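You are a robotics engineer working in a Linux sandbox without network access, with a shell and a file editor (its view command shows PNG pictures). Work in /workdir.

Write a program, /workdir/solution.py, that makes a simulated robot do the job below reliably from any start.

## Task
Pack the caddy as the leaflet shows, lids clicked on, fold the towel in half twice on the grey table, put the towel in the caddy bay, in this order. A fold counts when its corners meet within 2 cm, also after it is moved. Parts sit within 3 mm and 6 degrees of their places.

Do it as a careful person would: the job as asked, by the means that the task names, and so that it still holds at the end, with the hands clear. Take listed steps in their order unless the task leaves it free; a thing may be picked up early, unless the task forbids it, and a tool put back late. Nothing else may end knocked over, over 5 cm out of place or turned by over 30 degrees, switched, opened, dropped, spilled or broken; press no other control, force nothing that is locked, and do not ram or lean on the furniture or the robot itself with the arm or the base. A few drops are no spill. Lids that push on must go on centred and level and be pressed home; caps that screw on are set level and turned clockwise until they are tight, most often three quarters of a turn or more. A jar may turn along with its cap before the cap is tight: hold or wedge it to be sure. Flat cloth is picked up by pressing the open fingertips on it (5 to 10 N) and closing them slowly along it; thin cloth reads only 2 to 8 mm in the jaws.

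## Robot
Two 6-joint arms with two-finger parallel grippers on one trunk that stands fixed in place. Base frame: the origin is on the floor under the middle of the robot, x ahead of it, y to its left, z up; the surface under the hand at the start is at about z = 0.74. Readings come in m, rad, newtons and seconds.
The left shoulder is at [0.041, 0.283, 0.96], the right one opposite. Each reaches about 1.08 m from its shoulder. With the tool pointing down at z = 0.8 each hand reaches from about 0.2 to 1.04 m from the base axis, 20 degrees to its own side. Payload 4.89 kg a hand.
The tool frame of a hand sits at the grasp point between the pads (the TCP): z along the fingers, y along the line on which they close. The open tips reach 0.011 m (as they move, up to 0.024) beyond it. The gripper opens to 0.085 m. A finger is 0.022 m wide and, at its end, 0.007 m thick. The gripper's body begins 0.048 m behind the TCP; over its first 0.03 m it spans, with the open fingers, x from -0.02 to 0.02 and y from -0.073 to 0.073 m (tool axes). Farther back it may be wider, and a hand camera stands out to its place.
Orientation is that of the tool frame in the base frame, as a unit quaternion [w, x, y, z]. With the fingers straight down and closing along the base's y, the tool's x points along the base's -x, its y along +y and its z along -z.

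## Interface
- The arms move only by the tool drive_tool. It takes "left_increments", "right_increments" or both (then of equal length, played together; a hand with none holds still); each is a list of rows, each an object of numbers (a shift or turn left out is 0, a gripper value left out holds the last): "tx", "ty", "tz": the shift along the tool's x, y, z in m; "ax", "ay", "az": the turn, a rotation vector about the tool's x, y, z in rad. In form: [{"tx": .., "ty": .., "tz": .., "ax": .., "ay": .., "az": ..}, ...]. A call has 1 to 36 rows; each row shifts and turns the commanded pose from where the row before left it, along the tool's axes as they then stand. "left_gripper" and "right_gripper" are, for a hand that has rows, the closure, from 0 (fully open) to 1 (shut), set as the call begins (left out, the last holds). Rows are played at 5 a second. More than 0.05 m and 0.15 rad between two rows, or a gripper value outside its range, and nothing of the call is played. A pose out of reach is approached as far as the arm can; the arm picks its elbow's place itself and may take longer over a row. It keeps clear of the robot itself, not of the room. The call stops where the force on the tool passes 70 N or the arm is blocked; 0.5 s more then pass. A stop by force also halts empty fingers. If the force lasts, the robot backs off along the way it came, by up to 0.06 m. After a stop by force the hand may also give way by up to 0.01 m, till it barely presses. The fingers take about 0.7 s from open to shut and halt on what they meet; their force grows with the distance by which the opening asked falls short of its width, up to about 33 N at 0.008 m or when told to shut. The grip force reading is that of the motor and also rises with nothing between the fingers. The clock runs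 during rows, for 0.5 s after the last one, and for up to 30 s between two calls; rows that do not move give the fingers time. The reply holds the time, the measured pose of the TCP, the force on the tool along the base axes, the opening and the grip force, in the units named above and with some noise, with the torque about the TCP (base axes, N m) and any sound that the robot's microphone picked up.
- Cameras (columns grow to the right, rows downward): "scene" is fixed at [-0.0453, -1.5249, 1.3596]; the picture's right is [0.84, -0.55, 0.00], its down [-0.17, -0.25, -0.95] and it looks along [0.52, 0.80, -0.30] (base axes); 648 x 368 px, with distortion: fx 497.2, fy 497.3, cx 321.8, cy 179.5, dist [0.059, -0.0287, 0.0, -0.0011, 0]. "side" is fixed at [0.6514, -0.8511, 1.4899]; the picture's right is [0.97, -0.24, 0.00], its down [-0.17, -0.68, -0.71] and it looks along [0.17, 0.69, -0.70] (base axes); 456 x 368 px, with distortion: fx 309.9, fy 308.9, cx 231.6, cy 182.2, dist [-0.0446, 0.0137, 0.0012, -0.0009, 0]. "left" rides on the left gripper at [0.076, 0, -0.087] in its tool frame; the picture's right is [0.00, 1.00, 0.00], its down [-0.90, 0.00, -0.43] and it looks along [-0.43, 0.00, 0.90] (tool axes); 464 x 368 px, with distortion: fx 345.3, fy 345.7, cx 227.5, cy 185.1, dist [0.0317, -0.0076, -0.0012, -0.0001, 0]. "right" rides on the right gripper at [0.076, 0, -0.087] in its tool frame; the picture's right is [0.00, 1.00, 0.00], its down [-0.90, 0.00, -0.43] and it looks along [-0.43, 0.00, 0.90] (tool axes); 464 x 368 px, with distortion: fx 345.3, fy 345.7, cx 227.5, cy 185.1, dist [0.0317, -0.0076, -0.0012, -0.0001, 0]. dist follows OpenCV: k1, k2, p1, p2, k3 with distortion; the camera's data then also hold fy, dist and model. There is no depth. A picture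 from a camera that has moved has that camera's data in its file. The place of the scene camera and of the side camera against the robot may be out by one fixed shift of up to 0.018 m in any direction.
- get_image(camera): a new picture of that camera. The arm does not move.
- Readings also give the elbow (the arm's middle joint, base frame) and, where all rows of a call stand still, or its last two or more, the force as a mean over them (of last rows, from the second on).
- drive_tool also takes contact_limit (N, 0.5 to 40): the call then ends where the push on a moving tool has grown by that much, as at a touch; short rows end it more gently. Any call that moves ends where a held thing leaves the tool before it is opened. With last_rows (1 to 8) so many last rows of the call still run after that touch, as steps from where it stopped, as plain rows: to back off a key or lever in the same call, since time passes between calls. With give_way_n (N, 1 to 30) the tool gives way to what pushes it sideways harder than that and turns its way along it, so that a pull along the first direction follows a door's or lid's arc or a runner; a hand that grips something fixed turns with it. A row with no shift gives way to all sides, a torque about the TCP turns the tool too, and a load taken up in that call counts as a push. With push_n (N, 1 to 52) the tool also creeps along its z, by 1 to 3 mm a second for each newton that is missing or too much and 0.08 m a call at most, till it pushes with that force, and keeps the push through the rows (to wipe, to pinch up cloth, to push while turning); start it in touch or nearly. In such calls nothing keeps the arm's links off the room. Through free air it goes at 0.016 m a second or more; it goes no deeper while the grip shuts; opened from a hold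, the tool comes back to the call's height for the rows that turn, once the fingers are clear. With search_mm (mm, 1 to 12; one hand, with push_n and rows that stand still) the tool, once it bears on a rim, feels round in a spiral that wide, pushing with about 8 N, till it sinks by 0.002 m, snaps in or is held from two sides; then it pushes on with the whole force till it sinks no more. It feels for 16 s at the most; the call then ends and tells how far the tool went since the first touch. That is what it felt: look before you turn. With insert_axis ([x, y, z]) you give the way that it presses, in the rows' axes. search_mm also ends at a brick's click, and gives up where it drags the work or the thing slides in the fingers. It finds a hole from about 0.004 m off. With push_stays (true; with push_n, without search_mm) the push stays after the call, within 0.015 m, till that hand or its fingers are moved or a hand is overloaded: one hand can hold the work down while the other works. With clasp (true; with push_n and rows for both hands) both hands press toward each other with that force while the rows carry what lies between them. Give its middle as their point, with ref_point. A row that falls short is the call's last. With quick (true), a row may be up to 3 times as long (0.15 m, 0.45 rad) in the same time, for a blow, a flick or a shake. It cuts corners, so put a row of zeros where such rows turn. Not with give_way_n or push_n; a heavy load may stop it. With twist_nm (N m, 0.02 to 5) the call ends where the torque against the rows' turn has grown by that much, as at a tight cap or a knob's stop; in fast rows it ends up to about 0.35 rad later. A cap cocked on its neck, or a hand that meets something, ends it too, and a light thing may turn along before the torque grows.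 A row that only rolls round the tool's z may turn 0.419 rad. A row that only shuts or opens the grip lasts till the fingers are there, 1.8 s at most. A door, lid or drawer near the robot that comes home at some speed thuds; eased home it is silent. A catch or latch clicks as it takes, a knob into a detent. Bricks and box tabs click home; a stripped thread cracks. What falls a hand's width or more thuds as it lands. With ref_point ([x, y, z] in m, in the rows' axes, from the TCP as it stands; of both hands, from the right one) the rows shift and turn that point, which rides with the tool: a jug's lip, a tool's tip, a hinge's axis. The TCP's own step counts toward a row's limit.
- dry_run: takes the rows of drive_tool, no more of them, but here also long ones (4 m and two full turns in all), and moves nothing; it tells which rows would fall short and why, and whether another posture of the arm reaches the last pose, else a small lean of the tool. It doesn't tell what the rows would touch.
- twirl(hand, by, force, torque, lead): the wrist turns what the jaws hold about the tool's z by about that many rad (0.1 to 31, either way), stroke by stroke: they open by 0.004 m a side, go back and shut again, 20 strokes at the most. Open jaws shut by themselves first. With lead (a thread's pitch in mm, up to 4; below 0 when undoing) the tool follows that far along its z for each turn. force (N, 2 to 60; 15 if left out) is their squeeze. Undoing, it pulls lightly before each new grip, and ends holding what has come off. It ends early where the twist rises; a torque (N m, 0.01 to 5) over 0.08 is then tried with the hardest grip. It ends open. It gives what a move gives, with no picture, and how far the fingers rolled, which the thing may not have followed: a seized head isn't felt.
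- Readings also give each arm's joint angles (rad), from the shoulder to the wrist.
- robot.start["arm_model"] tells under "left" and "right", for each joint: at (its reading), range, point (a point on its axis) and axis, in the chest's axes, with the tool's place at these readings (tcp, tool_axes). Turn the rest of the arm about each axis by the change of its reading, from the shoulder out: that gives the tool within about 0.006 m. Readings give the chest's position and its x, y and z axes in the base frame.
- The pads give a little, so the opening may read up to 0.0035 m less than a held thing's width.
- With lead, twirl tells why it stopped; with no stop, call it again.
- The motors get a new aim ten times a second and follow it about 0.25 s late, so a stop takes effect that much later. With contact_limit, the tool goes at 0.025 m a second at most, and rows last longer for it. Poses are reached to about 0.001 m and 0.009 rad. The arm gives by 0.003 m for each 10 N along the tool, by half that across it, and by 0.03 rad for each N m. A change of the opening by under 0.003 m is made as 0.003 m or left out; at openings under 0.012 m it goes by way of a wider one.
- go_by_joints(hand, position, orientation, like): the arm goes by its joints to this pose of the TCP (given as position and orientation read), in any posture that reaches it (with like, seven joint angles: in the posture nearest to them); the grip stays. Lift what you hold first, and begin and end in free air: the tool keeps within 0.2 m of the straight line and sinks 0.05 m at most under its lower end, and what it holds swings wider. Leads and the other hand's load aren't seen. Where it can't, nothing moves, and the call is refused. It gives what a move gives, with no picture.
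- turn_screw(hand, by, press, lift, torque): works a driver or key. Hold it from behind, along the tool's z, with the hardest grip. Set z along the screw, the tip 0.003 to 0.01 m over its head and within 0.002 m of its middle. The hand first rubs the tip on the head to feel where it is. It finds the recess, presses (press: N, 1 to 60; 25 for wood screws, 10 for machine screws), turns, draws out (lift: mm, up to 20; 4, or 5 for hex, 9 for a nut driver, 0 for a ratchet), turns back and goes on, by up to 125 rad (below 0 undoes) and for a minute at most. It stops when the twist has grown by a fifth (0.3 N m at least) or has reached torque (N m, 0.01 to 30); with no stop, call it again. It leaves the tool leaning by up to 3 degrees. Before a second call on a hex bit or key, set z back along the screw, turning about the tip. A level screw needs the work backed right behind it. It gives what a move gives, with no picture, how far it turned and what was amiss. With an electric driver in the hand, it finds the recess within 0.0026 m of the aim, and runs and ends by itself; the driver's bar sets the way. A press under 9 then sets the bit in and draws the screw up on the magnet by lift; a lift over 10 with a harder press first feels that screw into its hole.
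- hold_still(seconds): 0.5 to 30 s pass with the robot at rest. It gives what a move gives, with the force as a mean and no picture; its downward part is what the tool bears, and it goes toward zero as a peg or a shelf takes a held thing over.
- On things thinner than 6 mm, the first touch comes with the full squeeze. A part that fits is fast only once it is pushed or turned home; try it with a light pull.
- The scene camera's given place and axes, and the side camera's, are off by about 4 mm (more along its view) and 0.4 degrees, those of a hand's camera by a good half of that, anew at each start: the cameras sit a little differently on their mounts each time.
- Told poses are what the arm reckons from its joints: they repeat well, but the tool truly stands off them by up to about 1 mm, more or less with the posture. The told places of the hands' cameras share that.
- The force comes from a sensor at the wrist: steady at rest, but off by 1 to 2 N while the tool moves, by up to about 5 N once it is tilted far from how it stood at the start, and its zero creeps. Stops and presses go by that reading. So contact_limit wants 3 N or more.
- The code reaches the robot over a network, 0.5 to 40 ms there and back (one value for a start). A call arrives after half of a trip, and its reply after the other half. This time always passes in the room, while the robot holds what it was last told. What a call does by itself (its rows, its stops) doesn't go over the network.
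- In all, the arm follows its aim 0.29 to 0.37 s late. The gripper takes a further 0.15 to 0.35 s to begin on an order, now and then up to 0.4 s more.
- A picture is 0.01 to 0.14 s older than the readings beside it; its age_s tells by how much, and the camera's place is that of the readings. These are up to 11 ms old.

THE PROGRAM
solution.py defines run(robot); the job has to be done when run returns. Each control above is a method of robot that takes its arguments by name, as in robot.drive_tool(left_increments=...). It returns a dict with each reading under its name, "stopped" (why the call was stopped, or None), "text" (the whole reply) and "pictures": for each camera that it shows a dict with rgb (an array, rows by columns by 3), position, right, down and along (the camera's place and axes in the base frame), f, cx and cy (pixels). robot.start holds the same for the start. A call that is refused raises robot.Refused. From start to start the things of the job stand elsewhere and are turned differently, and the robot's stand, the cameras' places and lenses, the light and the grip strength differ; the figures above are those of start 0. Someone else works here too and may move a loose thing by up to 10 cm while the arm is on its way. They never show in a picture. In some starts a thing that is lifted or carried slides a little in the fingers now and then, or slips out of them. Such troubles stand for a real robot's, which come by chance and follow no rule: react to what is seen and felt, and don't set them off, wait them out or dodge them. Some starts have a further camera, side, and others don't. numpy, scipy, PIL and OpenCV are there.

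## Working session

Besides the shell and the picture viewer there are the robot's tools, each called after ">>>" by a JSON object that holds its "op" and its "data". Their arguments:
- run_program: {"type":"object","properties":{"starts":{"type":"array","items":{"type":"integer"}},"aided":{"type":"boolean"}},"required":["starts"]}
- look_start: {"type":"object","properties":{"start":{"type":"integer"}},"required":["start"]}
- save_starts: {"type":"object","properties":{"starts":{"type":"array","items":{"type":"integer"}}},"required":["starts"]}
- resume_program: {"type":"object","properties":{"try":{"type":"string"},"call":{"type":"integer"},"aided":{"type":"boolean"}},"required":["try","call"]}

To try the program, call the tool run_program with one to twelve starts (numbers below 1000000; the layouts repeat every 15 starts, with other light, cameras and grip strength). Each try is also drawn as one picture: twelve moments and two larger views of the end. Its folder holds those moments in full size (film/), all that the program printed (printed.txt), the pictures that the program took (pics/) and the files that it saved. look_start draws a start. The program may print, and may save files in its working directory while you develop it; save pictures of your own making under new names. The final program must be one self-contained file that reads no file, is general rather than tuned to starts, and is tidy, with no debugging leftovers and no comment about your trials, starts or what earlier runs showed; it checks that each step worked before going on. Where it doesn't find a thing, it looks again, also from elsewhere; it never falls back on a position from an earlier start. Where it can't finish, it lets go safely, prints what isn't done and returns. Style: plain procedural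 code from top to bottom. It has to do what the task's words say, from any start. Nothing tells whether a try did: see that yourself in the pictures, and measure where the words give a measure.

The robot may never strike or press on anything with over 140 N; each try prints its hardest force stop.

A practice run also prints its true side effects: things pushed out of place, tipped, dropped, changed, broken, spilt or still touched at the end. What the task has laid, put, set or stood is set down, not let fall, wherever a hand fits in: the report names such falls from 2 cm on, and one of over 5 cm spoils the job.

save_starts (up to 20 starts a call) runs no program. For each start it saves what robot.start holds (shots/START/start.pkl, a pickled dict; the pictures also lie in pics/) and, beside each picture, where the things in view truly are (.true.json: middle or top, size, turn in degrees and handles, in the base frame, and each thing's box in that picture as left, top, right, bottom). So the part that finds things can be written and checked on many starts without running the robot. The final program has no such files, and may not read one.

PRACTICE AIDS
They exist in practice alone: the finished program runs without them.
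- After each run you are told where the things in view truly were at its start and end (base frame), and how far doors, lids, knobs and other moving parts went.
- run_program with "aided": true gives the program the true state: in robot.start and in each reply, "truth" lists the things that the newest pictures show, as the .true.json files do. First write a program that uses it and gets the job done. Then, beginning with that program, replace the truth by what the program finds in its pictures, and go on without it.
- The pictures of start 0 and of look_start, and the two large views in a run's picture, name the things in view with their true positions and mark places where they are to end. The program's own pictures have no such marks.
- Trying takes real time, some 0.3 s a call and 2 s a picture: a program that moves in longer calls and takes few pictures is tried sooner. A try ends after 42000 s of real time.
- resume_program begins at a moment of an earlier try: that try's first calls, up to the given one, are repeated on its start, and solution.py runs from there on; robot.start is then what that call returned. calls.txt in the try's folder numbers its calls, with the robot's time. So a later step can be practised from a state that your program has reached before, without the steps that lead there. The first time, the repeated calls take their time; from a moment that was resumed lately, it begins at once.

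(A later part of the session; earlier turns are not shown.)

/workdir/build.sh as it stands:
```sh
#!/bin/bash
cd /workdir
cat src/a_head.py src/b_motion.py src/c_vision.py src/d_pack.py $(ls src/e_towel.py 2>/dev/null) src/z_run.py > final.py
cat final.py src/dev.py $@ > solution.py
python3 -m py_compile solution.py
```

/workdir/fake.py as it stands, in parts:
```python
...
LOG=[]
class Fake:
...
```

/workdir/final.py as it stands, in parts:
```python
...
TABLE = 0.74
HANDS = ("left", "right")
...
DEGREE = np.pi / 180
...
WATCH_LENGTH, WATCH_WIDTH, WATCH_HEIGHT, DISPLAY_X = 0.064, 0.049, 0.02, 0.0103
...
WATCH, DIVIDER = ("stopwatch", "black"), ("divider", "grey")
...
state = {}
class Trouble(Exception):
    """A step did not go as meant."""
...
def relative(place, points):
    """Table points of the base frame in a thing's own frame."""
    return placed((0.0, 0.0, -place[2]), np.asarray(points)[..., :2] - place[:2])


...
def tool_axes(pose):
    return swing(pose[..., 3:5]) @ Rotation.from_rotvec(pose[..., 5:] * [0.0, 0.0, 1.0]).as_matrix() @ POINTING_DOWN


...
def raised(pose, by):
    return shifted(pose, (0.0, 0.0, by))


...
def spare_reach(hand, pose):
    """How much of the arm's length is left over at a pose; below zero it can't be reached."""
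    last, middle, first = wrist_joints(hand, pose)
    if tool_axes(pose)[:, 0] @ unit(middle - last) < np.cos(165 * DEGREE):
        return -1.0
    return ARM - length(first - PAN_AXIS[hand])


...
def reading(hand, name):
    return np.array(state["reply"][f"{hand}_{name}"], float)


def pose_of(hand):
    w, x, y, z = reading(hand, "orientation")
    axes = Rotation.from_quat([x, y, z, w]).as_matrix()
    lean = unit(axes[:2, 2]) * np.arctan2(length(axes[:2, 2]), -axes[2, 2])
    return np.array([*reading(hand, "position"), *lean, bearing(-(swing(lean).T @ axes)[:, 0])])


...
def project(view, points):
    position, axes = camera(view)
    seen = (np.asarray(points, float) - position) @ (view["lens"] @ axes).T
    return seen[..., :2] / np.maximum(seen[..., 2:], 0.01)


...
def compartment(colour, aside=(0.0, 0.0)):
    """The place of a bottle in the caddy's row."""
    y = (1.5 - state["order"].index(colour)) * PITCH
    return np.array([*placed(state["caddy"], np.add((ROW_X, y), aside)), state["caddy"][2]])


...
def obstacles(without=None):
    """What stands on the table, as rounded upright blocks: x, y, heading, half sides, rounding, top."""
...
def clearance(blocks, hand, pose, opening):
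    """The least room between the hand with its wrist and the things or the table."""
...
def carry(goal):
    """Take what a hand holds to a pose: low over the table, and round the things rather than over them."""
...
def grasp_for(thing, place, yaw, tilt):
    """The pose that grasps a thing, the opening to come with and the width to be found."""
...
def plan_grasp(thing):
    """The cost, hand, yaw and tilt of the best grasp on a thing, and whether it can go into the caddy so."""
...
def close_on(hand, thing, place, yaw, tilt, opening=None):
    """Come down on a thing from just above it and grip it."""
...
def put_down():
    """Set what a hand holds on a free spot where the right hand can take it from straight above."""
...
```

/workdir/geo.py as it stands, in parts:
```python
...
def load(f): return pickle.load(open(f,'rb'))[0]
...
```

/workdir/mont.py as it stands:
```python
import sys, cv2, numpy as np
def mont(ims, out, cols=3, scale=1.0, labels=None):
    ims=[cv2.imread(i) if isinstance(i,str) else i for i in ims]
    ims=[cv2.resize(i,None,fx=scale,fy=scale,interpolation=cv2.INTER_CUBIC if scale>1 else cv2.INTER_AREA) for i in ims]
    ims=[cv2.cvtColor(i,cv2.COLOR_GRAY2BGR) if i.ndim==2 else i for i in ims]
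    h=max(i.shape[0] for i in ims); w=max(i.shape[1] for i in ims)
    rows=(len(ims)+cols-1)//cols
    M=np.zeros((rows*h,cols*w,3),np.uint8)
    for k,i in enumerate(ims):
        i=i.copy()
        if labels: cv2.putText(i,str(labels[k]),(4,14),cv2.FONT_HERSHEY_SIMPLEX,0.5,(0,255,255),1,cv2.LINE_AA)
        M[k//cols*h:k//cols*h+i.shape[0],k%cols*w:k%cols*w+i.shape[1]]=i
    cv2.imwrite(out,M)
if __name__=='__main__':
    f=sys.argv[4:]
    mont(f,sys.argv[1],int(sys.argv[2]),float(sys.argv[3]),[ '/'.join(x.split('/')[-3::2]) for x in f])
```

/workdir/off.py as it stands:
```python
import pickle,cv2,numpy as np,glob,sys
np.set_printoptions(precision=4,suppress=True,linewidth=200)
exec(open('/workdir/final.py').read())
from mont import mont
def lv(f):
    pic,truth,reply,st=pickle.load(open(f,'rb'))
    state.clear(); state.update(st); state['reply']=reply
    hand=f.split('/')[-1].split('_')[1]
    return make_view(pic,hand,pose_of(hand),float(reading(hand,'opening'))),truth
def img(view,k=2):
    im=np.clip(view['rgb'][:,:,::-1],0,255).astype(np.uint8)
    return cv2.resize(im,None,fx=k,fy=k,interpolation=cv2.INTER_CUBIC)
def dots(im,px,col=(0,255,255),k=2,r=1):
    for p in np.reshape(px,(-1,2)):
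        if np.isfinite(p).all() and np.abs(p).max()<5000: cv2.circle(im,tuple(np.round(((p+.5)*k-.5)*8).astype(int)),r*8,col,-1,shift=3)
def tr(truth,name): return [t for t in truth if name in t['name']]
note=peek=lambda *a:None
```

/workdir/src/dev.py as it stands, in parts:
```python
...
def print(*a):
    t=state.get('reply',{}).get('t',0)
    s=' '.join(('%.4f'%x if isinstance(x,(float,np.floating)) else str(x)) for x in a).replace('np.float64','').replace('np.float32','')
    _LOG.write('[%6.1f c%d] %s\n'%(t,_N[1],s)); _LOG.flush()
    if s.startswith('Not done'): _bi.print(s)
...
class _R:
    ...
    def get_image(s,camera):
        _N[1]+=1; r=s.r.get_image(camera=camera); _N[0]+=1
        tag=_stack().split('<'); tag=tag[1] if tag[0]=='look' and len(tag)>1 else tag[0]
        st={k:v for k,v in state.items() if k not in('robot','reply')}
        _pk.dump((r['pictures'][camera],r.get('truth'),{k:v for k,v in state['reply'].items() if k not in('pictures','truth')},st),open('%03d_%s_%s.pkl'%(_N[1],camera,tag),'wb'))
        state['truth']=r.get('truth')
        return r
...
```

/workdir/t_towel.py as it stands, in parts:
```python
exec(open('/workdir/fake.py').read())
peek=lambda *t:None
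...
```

View /workdir/v/a.png

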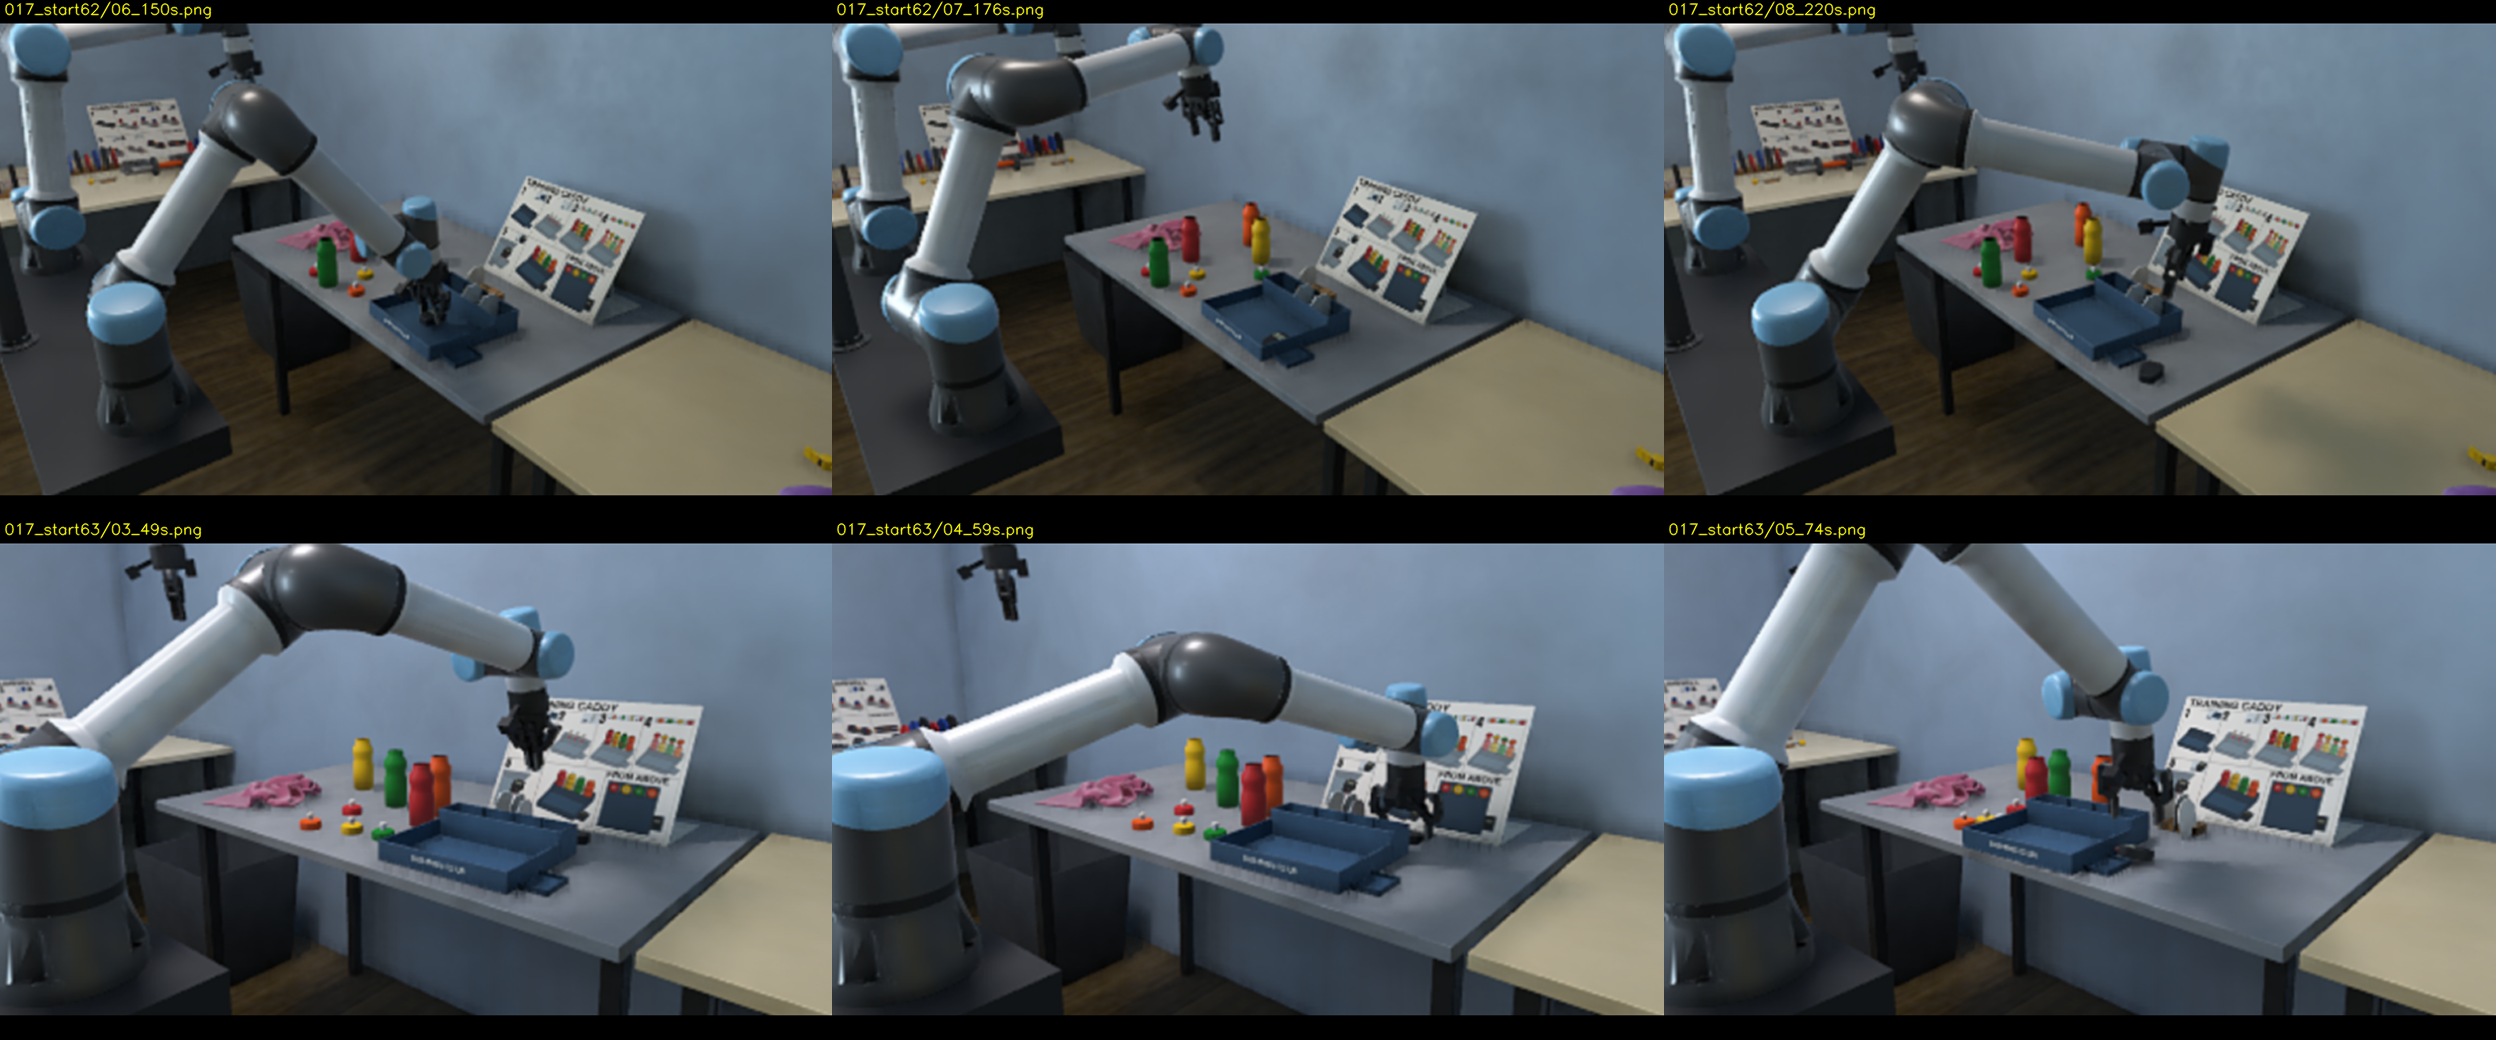

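```bash
cd /workdir && cat fake.py | head -70; ls runs/017_start63/*.pkl | sed -n 12,20p; ls runs/017_start62/14*.pkl;  grep -v "stops so far" runs/017_start65/log.txt | grep -i "stop\|!" | cut -c1-200 | head; grep -v "stops so far" runs/017_start63/log.txt | sed -n 18,32p | cut -c1-330
```

```text
# kinematic stand-in: catches coding errors and reach problems offline (no physics, no real pictures)
import json,sys,time,pickle
import numpy as np
src=open('/workdir/final.py').read()
exec(src); np.set_printoptions(precision=3,suppress=True,linewidth=200)
note=lambda *a:None
LOG=[]
class Fake:
    def __init__(s):
        s.p={'left':np.array([.58,.21,1.06]),'right':np.array([.68,-.38,1.04])}; s.R={h:POINTING_DOWN.copy() for h in HANDS}; s.o={h:.085 for h in HANDS}; s.t=0; s.start=s.rep()
    def rep(s):
        r={'text':'heard: snap','stopped':None,'t':s.t}
        for h in HANDS:
            x,y,z,w=Rotation.from_matrix(s.R[h]).as_quat(); r.update({h+'_position':s.p[h].copy(),h+'_orientation':[w,x,y,z],h+'_opening':s.o[h],h+'_force':[0,0,0]})
        return r
    def drive_tool(s,**k):
        n=0
        for h in HANDS:
            if h+'_gripper' in k:
                s.o[h]=.085*(1-k[h+'_gripper'])
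                if len(k[h+'_increments'])==1 and s.o[h]<.06 and round(s.o[h]+.008,4) in (NECK,LID_WIDTH,WATCH_LENGTH,WATCH_WIDTH): s.o[h]+=.008
                if s.o[h]<.002: s.o[h]=.0058
            rows=k.get(h+'_increments',[]); n=max(n,len(rows))
            for r in rows:
                d=np.array([r.get(a,0) for a in('tx','ty','tz')]); a=np.array([r.get(a,0) for a in('ax','ay','az')])
                assert length(d)<=.05 and length(a)<=.15,(d,a)
                s.p[h]=s.p[h]+s.R[h]@d; s.R[h]=s.R[h]@Rotation.from_rotvec(a).as_matrix()
                state['reply']=s.rep(); pose=pose_of(h); LOG.append((h,pose,state['held'] and state['held']['thing']))
                if spare_reach(h,pose)<0: print('  out of reach',h,pose,spare_reach(h,pose),sys._getframe(4).f_code.co_name)
        s.t+=n*.2+.5
        return s.rep()
def layout(s):
    T=json.load(open(f'/workdir/shots/{s}/pics/000_scene.true.json'))['things']; g=lambda n:[x for x in T if x['name']==n]
    b=g('caddy bay')[0]; robot=Fake(); state.clear()
    state.update(robot=robot,reply=robot.start,heard='',held=None,mouth={},order=list(COLOURS),caddy=np.array([*b['top'][:2],np.radians(b['yaw']+90)]),rack=np.array([*g('caddy divider')[1]['centre'][:2],0]),stowed=set(),loose={})
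    tw=g('towel')[0]; cs=np.array(tw['corners'])[:,:2]; state['towel']=np.concatenate([np.linspace(a,b,8) for a,b in zip(cs,np.roll(cs,1,0))]); state['tw']=tw; state['bay0']=np.array(b['top'][:2])
    for k,n in(('bottle','sports bottle'),('lid','bottle lid')):
        for c,x in zip(COLOURS,g(n)): state['loose'][k,c]=np.array([*x['centre'][:2],0])
    w=g('black stopwatch')[0]; state['loose'][WATCH]=np.array([*w['centre'][:2],wrapped(np.radians(w['yaw']+90))])
runs/017_start63/024_right_racked_dividers.pkl
runs/017_start63/026_right_pick_divider.pkl
runs/017_start63/033_right_check.pkl
runs/017_start63/035_right_pick.pkl
runs/017_start63/048_right_pick.pkl
runs/017_start63/053_right_pick.pkl
runs/017_start63/055_right_pick.pkl
runs/017_start63/062_right_pick.pkl
runs/017_start63/071_right_pick.pkl
runs/017_start62/140_right_close.pkl
runs/017_start62/142_right_pick.pkl
[ 166.3 c112] sight ('stopwatch', 'black') -> [ 0.8095 -0.577  -2.887 ]
[ 175.1 c118] pick ('stopwatch', 'black') -> True
[ 182.5 c120] DROPPED ('stopwatch', 'black') [ 0.7338 -0.4967  0.8272  0.0015  0.0005  0.9577] 0.8200
[ 187.1 c123] TRUTH ('stopwatch', 'black') [([0.729, -0.485, 0.761], -140.0, 13, [0.744, 0.779])]
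[ 112.1 c68] pick ('bottle', 'orange') -> True
[ 115.4 c69] trouble what the hand held slipped out of the fingers
[ 118.0 c71] sight ('bottle', 'red') -> [ 0.8608 -0.0511  0.    ]
[ 120.6 c73] sight ('bottle', 'red') -> [ 0.8442 -0.0816  0.    ]
[ 122.7 c75] sight ('bottle', 'red') -> [ 0.8434 -0.0817  0.    ]
[ 131.2 c81] pick ('bottle', 'red') -> True
[ 136.6 c83] DROPPED ('bottle', 'red') [ 0.8633 -0.2837  0.9644 -0.0009  0.0003  0.0954] 0.8200
[ 139.2 c86] TRUTH ('bottle', 'red') [([0.892, -0.33, 0.823], 100.0, 85, [0.782, 0.864]), ([0.908, -0.364, 0.767], -1.0, 90, [0.734, 0.801])]
[ 163.6 c104] wall 389.3571
```

```bash
cd /workdir && cat > t_c.py <<'EOF'
exec(open('/workdir/fake.py').read())
def setup(f):
    pic,truth,reply,st=pickle.load(open(f,'rb')); state.clear(); state.update(st); r=Fake(); state['robot']=r; state['reply']=reply
    for h in HANDS: p=pose_of(h); r.p[h]=p[:3]; r.R[h]=tool_axes(p)
    LOG.clear()
setup('runs/017_start63/035_right_pick.pkl'); print(state['caddy'],state['loose'],plan_grasp(WATCH))
_,hand,yaw,tilt,d=plan_grasp(WATCH); close_on(hand,WATCH,state['loose'][WATCH],yaw,tilt); LOG.clear(); put_down()
for i,(h,p,t) in enumerate(LOG[:45:2]): print(2*i+1,p,relative(state['caddy'],p),round(clearance(obstacles(WATCH),h,p,.05),3),round(spare_reach(h,p),3))
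setup('runs/017_start62/142_right_pick.pkl'); T=('lid','green'); print(state['caddy'],state['loose'],plan_grasp(T))
_,hand,yaw,tilt,d=plan_grasp(T); close_on(hand,T,state['loose'][T],yaw,tilt); LOG.clear(); carry(raised(grasp_for(T,compartment('green'),state['caddy'][2],0)[0],0.16))
for i,(h,p,t) in enumerate(LOG[:20]): print(i+1,p,relative(state['caddy'],p),round(clearance(obstacles(T),h,p,.05),3),round(spare_reach(h,p),3))
EOF
python3 t_c.py; grep -h "force stop\|hardest" runs/017_start65/*.txt | head -3; grep -n "limit" runs/017_start65/log.txt runs/017_start65/calls.txt | cut -c1-250 | head
```

```text
[ 0.736 -0.448  0.053] {('bottle', 'red'): array([ 0.861, -0.23 ,  0.   ]), ('bottle', 'yellow'): array([1.033, 0.127, 0.   ]), ('bottle', 'green'): array([ 0.948, -0.07 ,  0.   ]), ('bottle', 'orange'): array([ 0.956, -0.209,  0.   ]), ('lid', 'yellow'): array([ 0.725, -0.146,  0.   ]), ('lid', 'green'): array([ 0.738, -0.228,  0.   ]), ('lid', 'orange'): array([ 0.689, -0.056,  0.   ]), ('stopwatch', 'black'): array([ 0.973, -0.536,  1.718]), ('lid', 'red'): array([ 0.83 , -0.041,  0.   ])} (np.float64(112.19381397225652), 'right', np.float64(0.1467076706807493), 0.13962634015954636, False)
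1 [ 0.971 -0.537  0.777  0.138  0.02   0.147] [ 0.23 -0.1 ] 0.029 0.04
3 [ 0.968 -0.557  0.777  0.138  0.021  0.149] [ 0.226 -0.12 ] 0.032 0.039
5 [ 0.96  -0.597  0.777  0.138  0.021  0.153] [ 0.216 -0.16 ] 0.027 0.04
7 [ 0.952 -0.637  0.777  0.138  0.022  0.155] [ 0.206 -0.199] 0.022 0.039
9 [ 0.918 -0.665  0.777  0.138  0.022  0.158] [ 0.17  -0.225] 0.03 0.064
11 [ 0.878 -0.667  0.777  0.138  0.022  0.159] [ 0.13  -0.225] 0.03 0.102
13 [ 0.838 -0.661  0.777  0.138  0.022  0.161] [ 0.09  -0.217] 0.024 0.142
15 [ 0.808 -0.637  0.805  0.138  0.023  0.163] [ 0.062 -0.192] 0.021 0.176
17 [ 0.784 -0.607  0.817  0.138  0.023  0.165] [ 0.039 -0.16 ] 0.014 0.206
19 [ 0.778 -0.567  0.817  0.138  0.023  0.167] [ 0.036 -0.12 ] 0.017 0.222
21 [ 0.766 -0.527  0.815  0.138  0.024  0.17 ] [ 0.026 -0.08 ] 0.026 0.242
23 [ 0.754 -0.507  0.777  0.138  0.024  0.173] [ 0.015 -0.059] 0.028 0.261
25 [ 0.744 -0.467  0.777  0.137  0.025  0.177] [ 0.007 -0.019] 0.035 0.276
27 [ 0.738 -0.449  0.778  0.137  0.025  0.18 ] [ 0.002 -0.001] 0.036 0.283
29 [ 0.738 -0.449  0.774  0.137  0.025  0.18 ] [ 0.002 -0.001] 0.032 0.283
31 [ 0.738 -0.449  0.766  0.137  0.025  0.18 ] [ 0.002 -0.001] 0.025 0.284
33 [ 0.738 -0.449  0.759  0.137  0.025  0.18 ] [ 0.002 -0.001] 0.017 0.284
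35 [ 0.738 -0.449  0.751  0.137  0.025  0.18 ] [ 0.002 -0.001] 0.009 0.285
37 [ 0.734 -0.45   0.776  0.137  0.025  0.18 ] [-0.002 -0.002] 0.034 0.287
[ 0.734 -0.403 -0.07 ] {('bottle', 'red'): array([0.821, 0.06 , 0.   ]), ('bottle', 'yellow'): array([ 0.987, -0.078,  0.   ]), ('bottle', 'green'): array([ 0.654, -0.041,  0.   ]), ('bottle', 'orange'): array([1.051, 0.057, 0.   ]), ('lid', 'red'): array([0.665, 0.045, 0.   ]), ('lid', 'yellow'): array([ 0.769, -0.057,  0.   ]), ('lid', 'green'): array([ 0.916, -0.17 ,  0.   ]), ('lid', 'orange'): array([ 0.688, -0.134,  0.   ])} (np.float64(0.0), 'right', np.float64(0.1329809624342534), 0.0, True)
1 [ 0.916 -0.17   0.779 -0.     0.     0.133] [0.166 0.244] 0.037 0.033
2 [ 0.912 -0.17   0.779 -0.     0.     0.13 ] [0.161 0.244] 0.038 0.037
3 [ 0.899 -0.176  0.779 -0.     0.     0.12 ] [0.149 0.237] 0.038 0.051
4 [ 0.88  -0.183  0.779 -0.     0.     0.107] [0.13  0.229] 0.034 0.072
5 [ 0.86  -0.185  0.779 -0.     0.     0.096] [0.111 0.225] 0.031 0.092
6 [ 0.84  -0.185  0.779 -0.     0.     0.086] [0.091 0.224] 0.029 0.111
7 [ 0.82  -0.191  0.779 -0.     0.     0.077] [0.071 0.217] 0.025 0.132
8 [ 0.804 -0.205  0.797 -0.     0.     0.068] [0.056 0.202] 0.028 0.15
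9 [ 0.797 -0.215  0.807 -0.     0.     0.062] [0.05  0.191] 0.021 0.158
10 [ 0.79  -0.225  0.817 -0.     0.     0.057] [0.043 0.181] 0.02 0.166
11 [ 0.782 -0.245  0.819 -0.     0.     0.048] [0.037 0.16 ] 0.018 0.178
12 [ 0.78  -0.265  0.819 -0.     0.     0.04 ] [0.036 0.14 ] 0.026 0.185
13 [ 0.78  -0.285  0.819 -0.     0.     0.032] [0.038 0.12 ] 0.02 0.189
14 [ 0.776 -0.305  0.819 -0.     0.     0.023] [0.035 0.1  ] 0.018 0.196
15 [ 0.772 -0.325  0.797 -0.     0.     0.014] [0.032 0.08 ] 0.02 0.206
16 [ 0.77  -0.345  0.779 -0.     0.     0.006] [0.032 0.06 ] 0.028 0.213
17 [ 0.77  -0.365  0.779 -0.     0.    -0.003] [0.033 0.04 ] 0.038 0.215
18 [ 0.77  -0.385  0.779 -0.     0.    -0.01 ] [0.035 0.02 ] 0.038 0.216
19 [ 0.77  -0.405  0.779 -0.     0.    -0.016] [ 0.036 -0.   ] 0.038 0.217
20 [ 0.776 -0.425  0.8   -0.     0.    -0.023] [ 0.043 -0.02 ] 0.036 0.208
[ 296.1 c192]    ! move<carry<put_down<let_go ['stops so far: 1, the hardest at 80 N', 'stopped in row 3 (right hand): the force on the tool passed its limit at 80 N (the readings are from after the stop); the commanded pose is now the measured one']
[ 297.1 c193]    ! feel<let_go ['stops so far: 1, the hardest at 80 N']
[ 298.4 c194]    ! wait<set_jaws<release<let_go ['stops so far: 1, the hardest at 80 N']
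runs/017_start65/log.txt:34:[ 296.1 c192]    ! move<carry<put_down<let_go ['stops so far: 1, the hardest at 80 N', 'stopped in row 3 (right hand): the force on the tool passed its limit at 80 N (the readings are from after the stop); the commanded po
```

```bash
cd /workdir && cat > emb.py <<'EOF'
import sys,pickle,base64,zlib
st=pickle.load(open(sys.argv[1],'rb'))[3]; st.pop('truth',None)
print("import base64,zlib\n_ST=_pk.loads(zlib.decompress(base64.b64decode(%r)))"%base64.b64encode(zlib.compress(pickle.dumps(st))))
EOF
python3 emb.py runs/017_start63/035_right_pick.pkl > src/x7.py; cat >> src/x7.py <<'EOF'
def shot(tag):
    for cam in('scene','right'):
        r=state['robot'].r.get_image(camera=cam); cv2.imwrite(f'{tag}_{cam}.png',r['pictures'][cam]['rgb'][:,:,::-1])
    print(tag,pose_of('right'),reading('right','opening'),reading('right','force'),[(t['name'],t['centre'],t['yaw'],t['tilt']) for t in r['truth'] if 'watch' in t['name'] or 'training' in t['name']])
def pack():
    state.update(_ST); place=np.array([0.9747,-0.5354,1.7257]); state['loose'][WATCH]=place
    g=pose_of('right'); foot=(np.array([*place[:2],TABLE])-g[:3])@tool_axes(g)
    state['held']={"hand":'right',"thing":WATCH,"width":WATCH_LENGTH,"opening":0.078,"turn":g[5]-place[2],"tilt":8*DEGREE,"load":(*foot,0.0332)}
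    shot('a')
    global move
    mv=move
    def m(hand,*poses,**k):
        print('path',np.array(poses)[:,:3].round(3).tolist())
        for i in range(0,len(poses),7):
            try: mv(hand,*poses[i:i+7],**k)
            finally: print('goal',poses[i:i+7][-1]); shot('b%02d'%i)
        raise Trouble('end')
    move=m; put_down()
def do_towel(): pass
EOF
./build.sh src/x7.py
```

```text
(no output)
```

>>> {"op": "resume_program", "data": {"try": "017_start63", "call": 41, "aided": true}}

```text
start 63: the program ran to its end; ended at 71 s after 14 calls; force stops 0; side effects: tc watch is still touched; picture: runs/018_start63/film.png
truly, at the start (base frame, m): training caddy middle [0.77, -0.474, 0.77], turned -87.0 degrees; caddy divider middle [0.965, -0.374, 0.782], turned -90.0 degrees; caddy divider middle [0.965, -0.41, 0.782], turned -90.0 degrees; caddy divider middle [0.965, -0.446, 0.782], turned -90.0 degrees; black stopwatch middle [0.973, -0.536, 0.75], turned 9.0 degrees; sports bottle middle [0.858, -0.229, 0.81], turned 112.0 degrees; sports bottle middle [1.034, 0.133, 0.81], turned 106.0 degrees; sports bottle middle [0.951, -0.066, 0.81], turned -102.0 degrees; sports bottle middle [0.956, -0.201, 0.81], turned -54.0 degrees; bottle lid middle [0.831, -0.035, 0.757], turned -54.0 degrees; bottle lid middle [0.725, -0.146, 0.757], turned -106.0 degrees; bottle lid middle [0.737, -0.227, 0.757], turned -169.0 degrees; bottle lid middle [0.691, -0.051, 0.757], turned -165.0 degrees; towel middle [0.816, 0.234, 0.756], its own corners [[0.887, 0.331, 0.744], [0.895, 0.172, 0.743], [0.808, 0.181, 0.785], [0.65, 0.316, 0.743]], 40% lying open; caddy bay top [0.735, -0.448, 0.744], turned -87.0 degrees
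truly, at the end (base frame, m): training caddy middle [0.77, -0.474, 0.77], turned -87.0 degrees; caddy divider middle [0.965, -0.374, 0.782], turned -90.0 degrees; caddy divider middle [0.965, -0.41, 0.782], turned -90.0 degrees; caddy divider middle [0.933, -0.446, 0.781], turned -89.0 degrees; black stopwatch middle [0.743, -0.45, 0.754], turned 14.0 degrees; sports bottle middle [0.858, -0.229, 0.81], turned 112.0 degrees; sports bottle middle [1.034, 0.133, 0.81], turned 106.0 degrees; sports bottle middle [0.951, -0.066, 0.81], turned -102.0 degrees; sports bottle middle [0.956, -0.201, 0.81], turned -54.0 degrees; bottle lid middle [0.831, -0.035, 0.757], turned -54.0 degrees; bottle lid middle [0.725, -0.146, 0.757], turned -106.0 degrees; bottle lid middle [0.737, -0.227, 0.757], turned -169.0 degrees; bottle lid middle [0.691, -0.051, 0.757], turned -165.0 degrees; towel middle [0.816, 0.234, 0.756], its own corners [[0.887, 0.331, 0.744], [0.895, 0.172, 0.743], [0.808, 0.181, 0.785], [0.65, 0.316, 0.743]], 40% lying open; caddy bay top [0.735, -0.448, 0.744], turned -87.0 degrees; caddy leaflet middle [1.146, -0.484, 0.873], turned -89.0 degrees
Not done: end
```

```bash
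cd /workdir && cut -c1-700 runs/018_start63/log.txt; grep -v "stops so far" runs/017_start63/log.txt | sed -n 5,16p | cut -c1-300; sed -n 30,36p runs/017_start65/log.txt | cut -c1-260
```

```text
[  62.0 c0] a [ 0.9726 -0.5346  0.7624  0.1429  0.023   0.1526] 0.0639 [-0.6 -0.8  0.2] [('training caddy', [0.77, -0.474, 0.77], -87.0, 0), ('black stopwatch', [0.973, -0.535, 0.75], 9.0, 0)]
[  62.0 c0] path [[0.973, -0.535, 0.777], [0.971, -0.541, 0.777], [0.969, -0.555, 0.777], [0.964, -0.575, 0.777], [0.96, -0.595, 0.777], [0.958, -0.615, 0.777], [0.956, -0.635, 0.777], [0.946, -0.653, 0.777], [0.928, -0.663, 0.777], [0.908, -0.665, 0.777], [0.888, -0.665, 0.777], [0.868, -0.665, 0.777], [0.848, -0.665, 0.777], [0.828, -0.665, 0.777], [0.808, -0.659, 0.777], [0.79, -0.645, 0.794], [0.78, -0.625, 0.817], [0.778, -0.605, 0.817], [0.778, -0.585, 0.817], [0.778, -0.565, 0.817], [0.778, -0.545, 0.817], [0.774, -0.525, 0.815], [0.77, -0.505, 0.777], [0.766, -0.485, 0.777], [0.756, -0.466, 0.777], [0.744, -0.454, 0.777], [0.738, -0.449, 0.778]]
[  64.4 c1] goal [ 0.9556 -0.6346  0.7774  0.1414  0.0236  0.1606]
[  64.4 c1] b00 [ 0.9557 -0.6348  0.7772  0.1407  0.0235  0.1626] 0.0639 [-0.6  0.   0.4] [('training caddy', [0.77, -0.474, 0.77], -87.0, 0), ('black stopwatch', [0.96, -0.635, 0.75], 13.0, 0)]
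[  66.7 c2] goal [ 0.8276 -0.6646  0.7774  0.1403  0.0241  0.1664]
[  66.7 c2] b07 [ 0.8277 -0.6652  0.7771  0.1346  0.0236  0.1706] 0.0639 [ 0.1 -0.3  0. ] [('training caddy', [0.77, -0.474, 0.77], -87.0, 0), ('black stopwatch', [0.832, -0.665, 0.75], 14.0, 0)]
[  69.1 c3] goal [ 0.7776 -0.5446  0.8174  0.1392  0.0246  0.1725]
[  69.1 c3] b14 [ 0.7778 -0.5447  0.8172  0.1404  0.0261  0.1706] 0.0639 [ 0.3 -0.8  0. ] [('training caddy', [0.77, -0.474, 0.77], -87.0, 0), ('black stopwatch', [0.782, -0.544, 0.79], 14.0, 0)]
[  71.3 c4] goal [ 0.7376 -0.4494  0.7781  0.1373  0.0254  0.183 ]
[  71.3 c4] b21 [ 0.739  -0.4502  0.781   0.1489  0.0214  0.1788] 0.0639 [ 1.9 -3.8  6.1] [('training caddy', [0.77, -0.474, 0.77], -87.0, 0), ('black stopwatch', [0.743, -0.45, 0.754], 14.0, 0)]
[  71.3 c4] Not done: end
[  71.3 c4] wall 39.2619
[  47.4 c30] DROPPED ('divider', 'grey') [ 0.9598 -0.4459  0.8786  0.2618  0.0009  0.0036] 0.2700
[  51.2 c33] TRUTH ('divider', 'grey') []
[  54.1 c35] sight ('stopwatch', 'black') -> [ 0.9747 -0.5354  1.7257]
[  62.0 c41] pick ('stopwatch', 'black') -> False
[  68.6 c42] trouble a move was stopped: stopped in row 30 (right hand): the force on the tool passed its limit at 70 N (the readings are from after the stop); the commanded pose is now the measured one
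[  76.3 c48] sight ('stopwatch', 'black') -> [ 0.7453 -0.4497  1.7552]
[  80.8 c51] trouble the fingers met something at the black stopwatch
[  85.3 c53] sight ('lid', 'orange') -> [ 0.6793 -0.0292  0.    ]
[  88.3 c55] sight ('lid', 'orange') -> [ 0.6795 -0.0286  0.    ]
[  92.6 c58] trouble the fingers met something at the orange lid
[  96.7 c59] trouble the right hand fell short of its goal
[ 100.2 c60] trouble the right hand fell short of its goal
[ 278.8 c182] TRUTH ('bottle', 'yellow') []
[ 281.6 c184] sight ('bottle', 'green') -> [ 0.8658 -0.0887  0.    ]
[ 290.4 c190] pick ('bottle', 'green') -> True
[ 294.7 c191] trouble the right hand fell short of its goal
[ 296.1 c192]    ! move<carry<put_down<let_go ['stops so far: 1, the hardest at 80 N', 'stopped in row 3 (right hand): the force on the tool passed its limit at 80 N (the readings are from after the stop); the commanded pose is now the measured one']
[ 297.1 c193]    ! feel<let_go ['stops so far: 1, the hardest at 80 N']
[ 298.4 c194]    ! wait<set_jaws<release<let_go ['stops so far: 1, the hardest at 80 N']
```

```bash
cd /workdir && for k in "bottle short" "lid touch" "divider short"; do echo "== $k"; grep -h "$k" runs/01[3-6]_start*/log.txt | sed 's/.*'"$k"' //' | awk '{printf "%d\n", ($1*1000+100.5)}' | sort -n | uniq -c | awk '{printf "%d:%d ", $2-100,$1}'; echo; done; grep -h "watch short" runs/01[3-6]_start*/log.txt | sed 's/.*watch short //' | awk '{printf "%d\n", ($2*1000+100.5)}' | sort -n | uniq -c | awk '{printf "%d:%d ", $2-100,$1}'; echo; grep -c "slipped out" runs/01[4-7]_start*/log.txt | grep -v ":0" | tr '\n' ' '; python3 mont.py v/a.png 4 1 runs/018_start63/a_right.png runs/018_start63/b00_right.png runs/018_start63/b14_right.png runs/018_start63/b21_right.png
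```

```text
== bottle short
-1:12 0:101 1:35 2:12 3:2 5:1 8:1 56:1 
== lid touch
-18:1 -12:3 -11:84 -10:49 -1:2 0:2 
== divider short
-1:8 0:79 1:15 5:1 6:2 
-1:1 0:21 1:12 5:4 6:1 8:3 10:1 
runs/014_start27/log.txt:1 runs/014_start29/log.txt:1 runs/014_start31/log.txt:2 runs/014_start32/log.txt:1 runs/015_start40/log.txt:1 runs/015_start41/log.txt:1 runs/015_start45/log.txt:1 runs/015_start47/log.txt:1 runs/016_start51/log.txt:2 runs/016_start54/log.txt:1 runs/017_start63/log.txt:1 runs/017_start66/log.txt:1 runs/017_start67/log.txt:1 runs/017_start71/log.txt:2 
```

View /workdir/v/a.png

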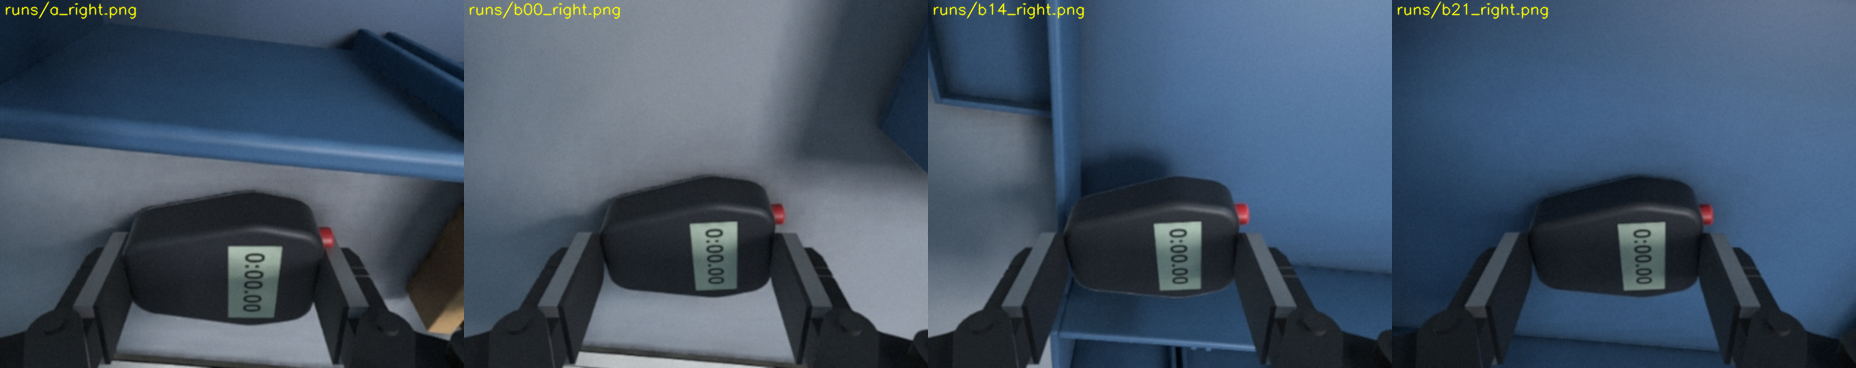

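```bash
cd /workdir && cat > cases.py <<'EOF'
import glob,pickle
def cases():
    C={}
    for f in sorted(glob.glob('/workdir/runs/017_start*/*_right_c[lo][oa]*.pkl')):
        st=pickle.load(open(f,'rb'))[3]; k=(f.split('/')[-2][-2:],st['case'][0],tuple(st['case'][1]['centre']))
        C.setdefault(k,{'coarse':[],'close':[],'truth':st['case'][1]})[f.split('_')[-1][:-4]].append(f)
    return C
EOF
cat > t_c.py <<'EOF'
exec(open('off.py').read())
from cases import cases
rows=[]
for k,c in cases().items():
    if k[1][0]!=sys.argv[1]: continue
    r=[]
    for f in c['close']:
        v,t=lv(f); p=project(v,c['truth']['centre']).round().astype(int); h=int(sys.argv[2])
        im=np.pad(img(v,1),((200,200),(200,200),(0,0)))[p[1]+200-h:p[1]+200+h,p[0]+200-h:p[0]+200+h]
        r.append(cv2.resize(im[::-1,::-1],(190,190)))
    rows.append(np.hstack(r)); cv2.putText(rows[-1],k[0],(2,16),0,.6,(0,255,255),2)
if len(rows)%2: rows.append(rows[0]*0)
cv2.imwrite('v/a.png',np.vstack([np.hstack(rows[i:i+2]) for i in range(0,len(rows),2)]))
EOF
python3 t_c.py divider 85; cp v/a.png v/b.png; python3 t_c.py stopwatch 60; cp v/a.png v/c.png; python3 t_c.py lid 50; python3 -c "
import cv2,numpy as np
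cv2.imwrite('v/a.png',np.vstack([cv2.imread('v/%s.png'%n) for n in 'bc']+[cv2.imread('v/a.png')[190:570]]))"
```

```text
(no output)
```

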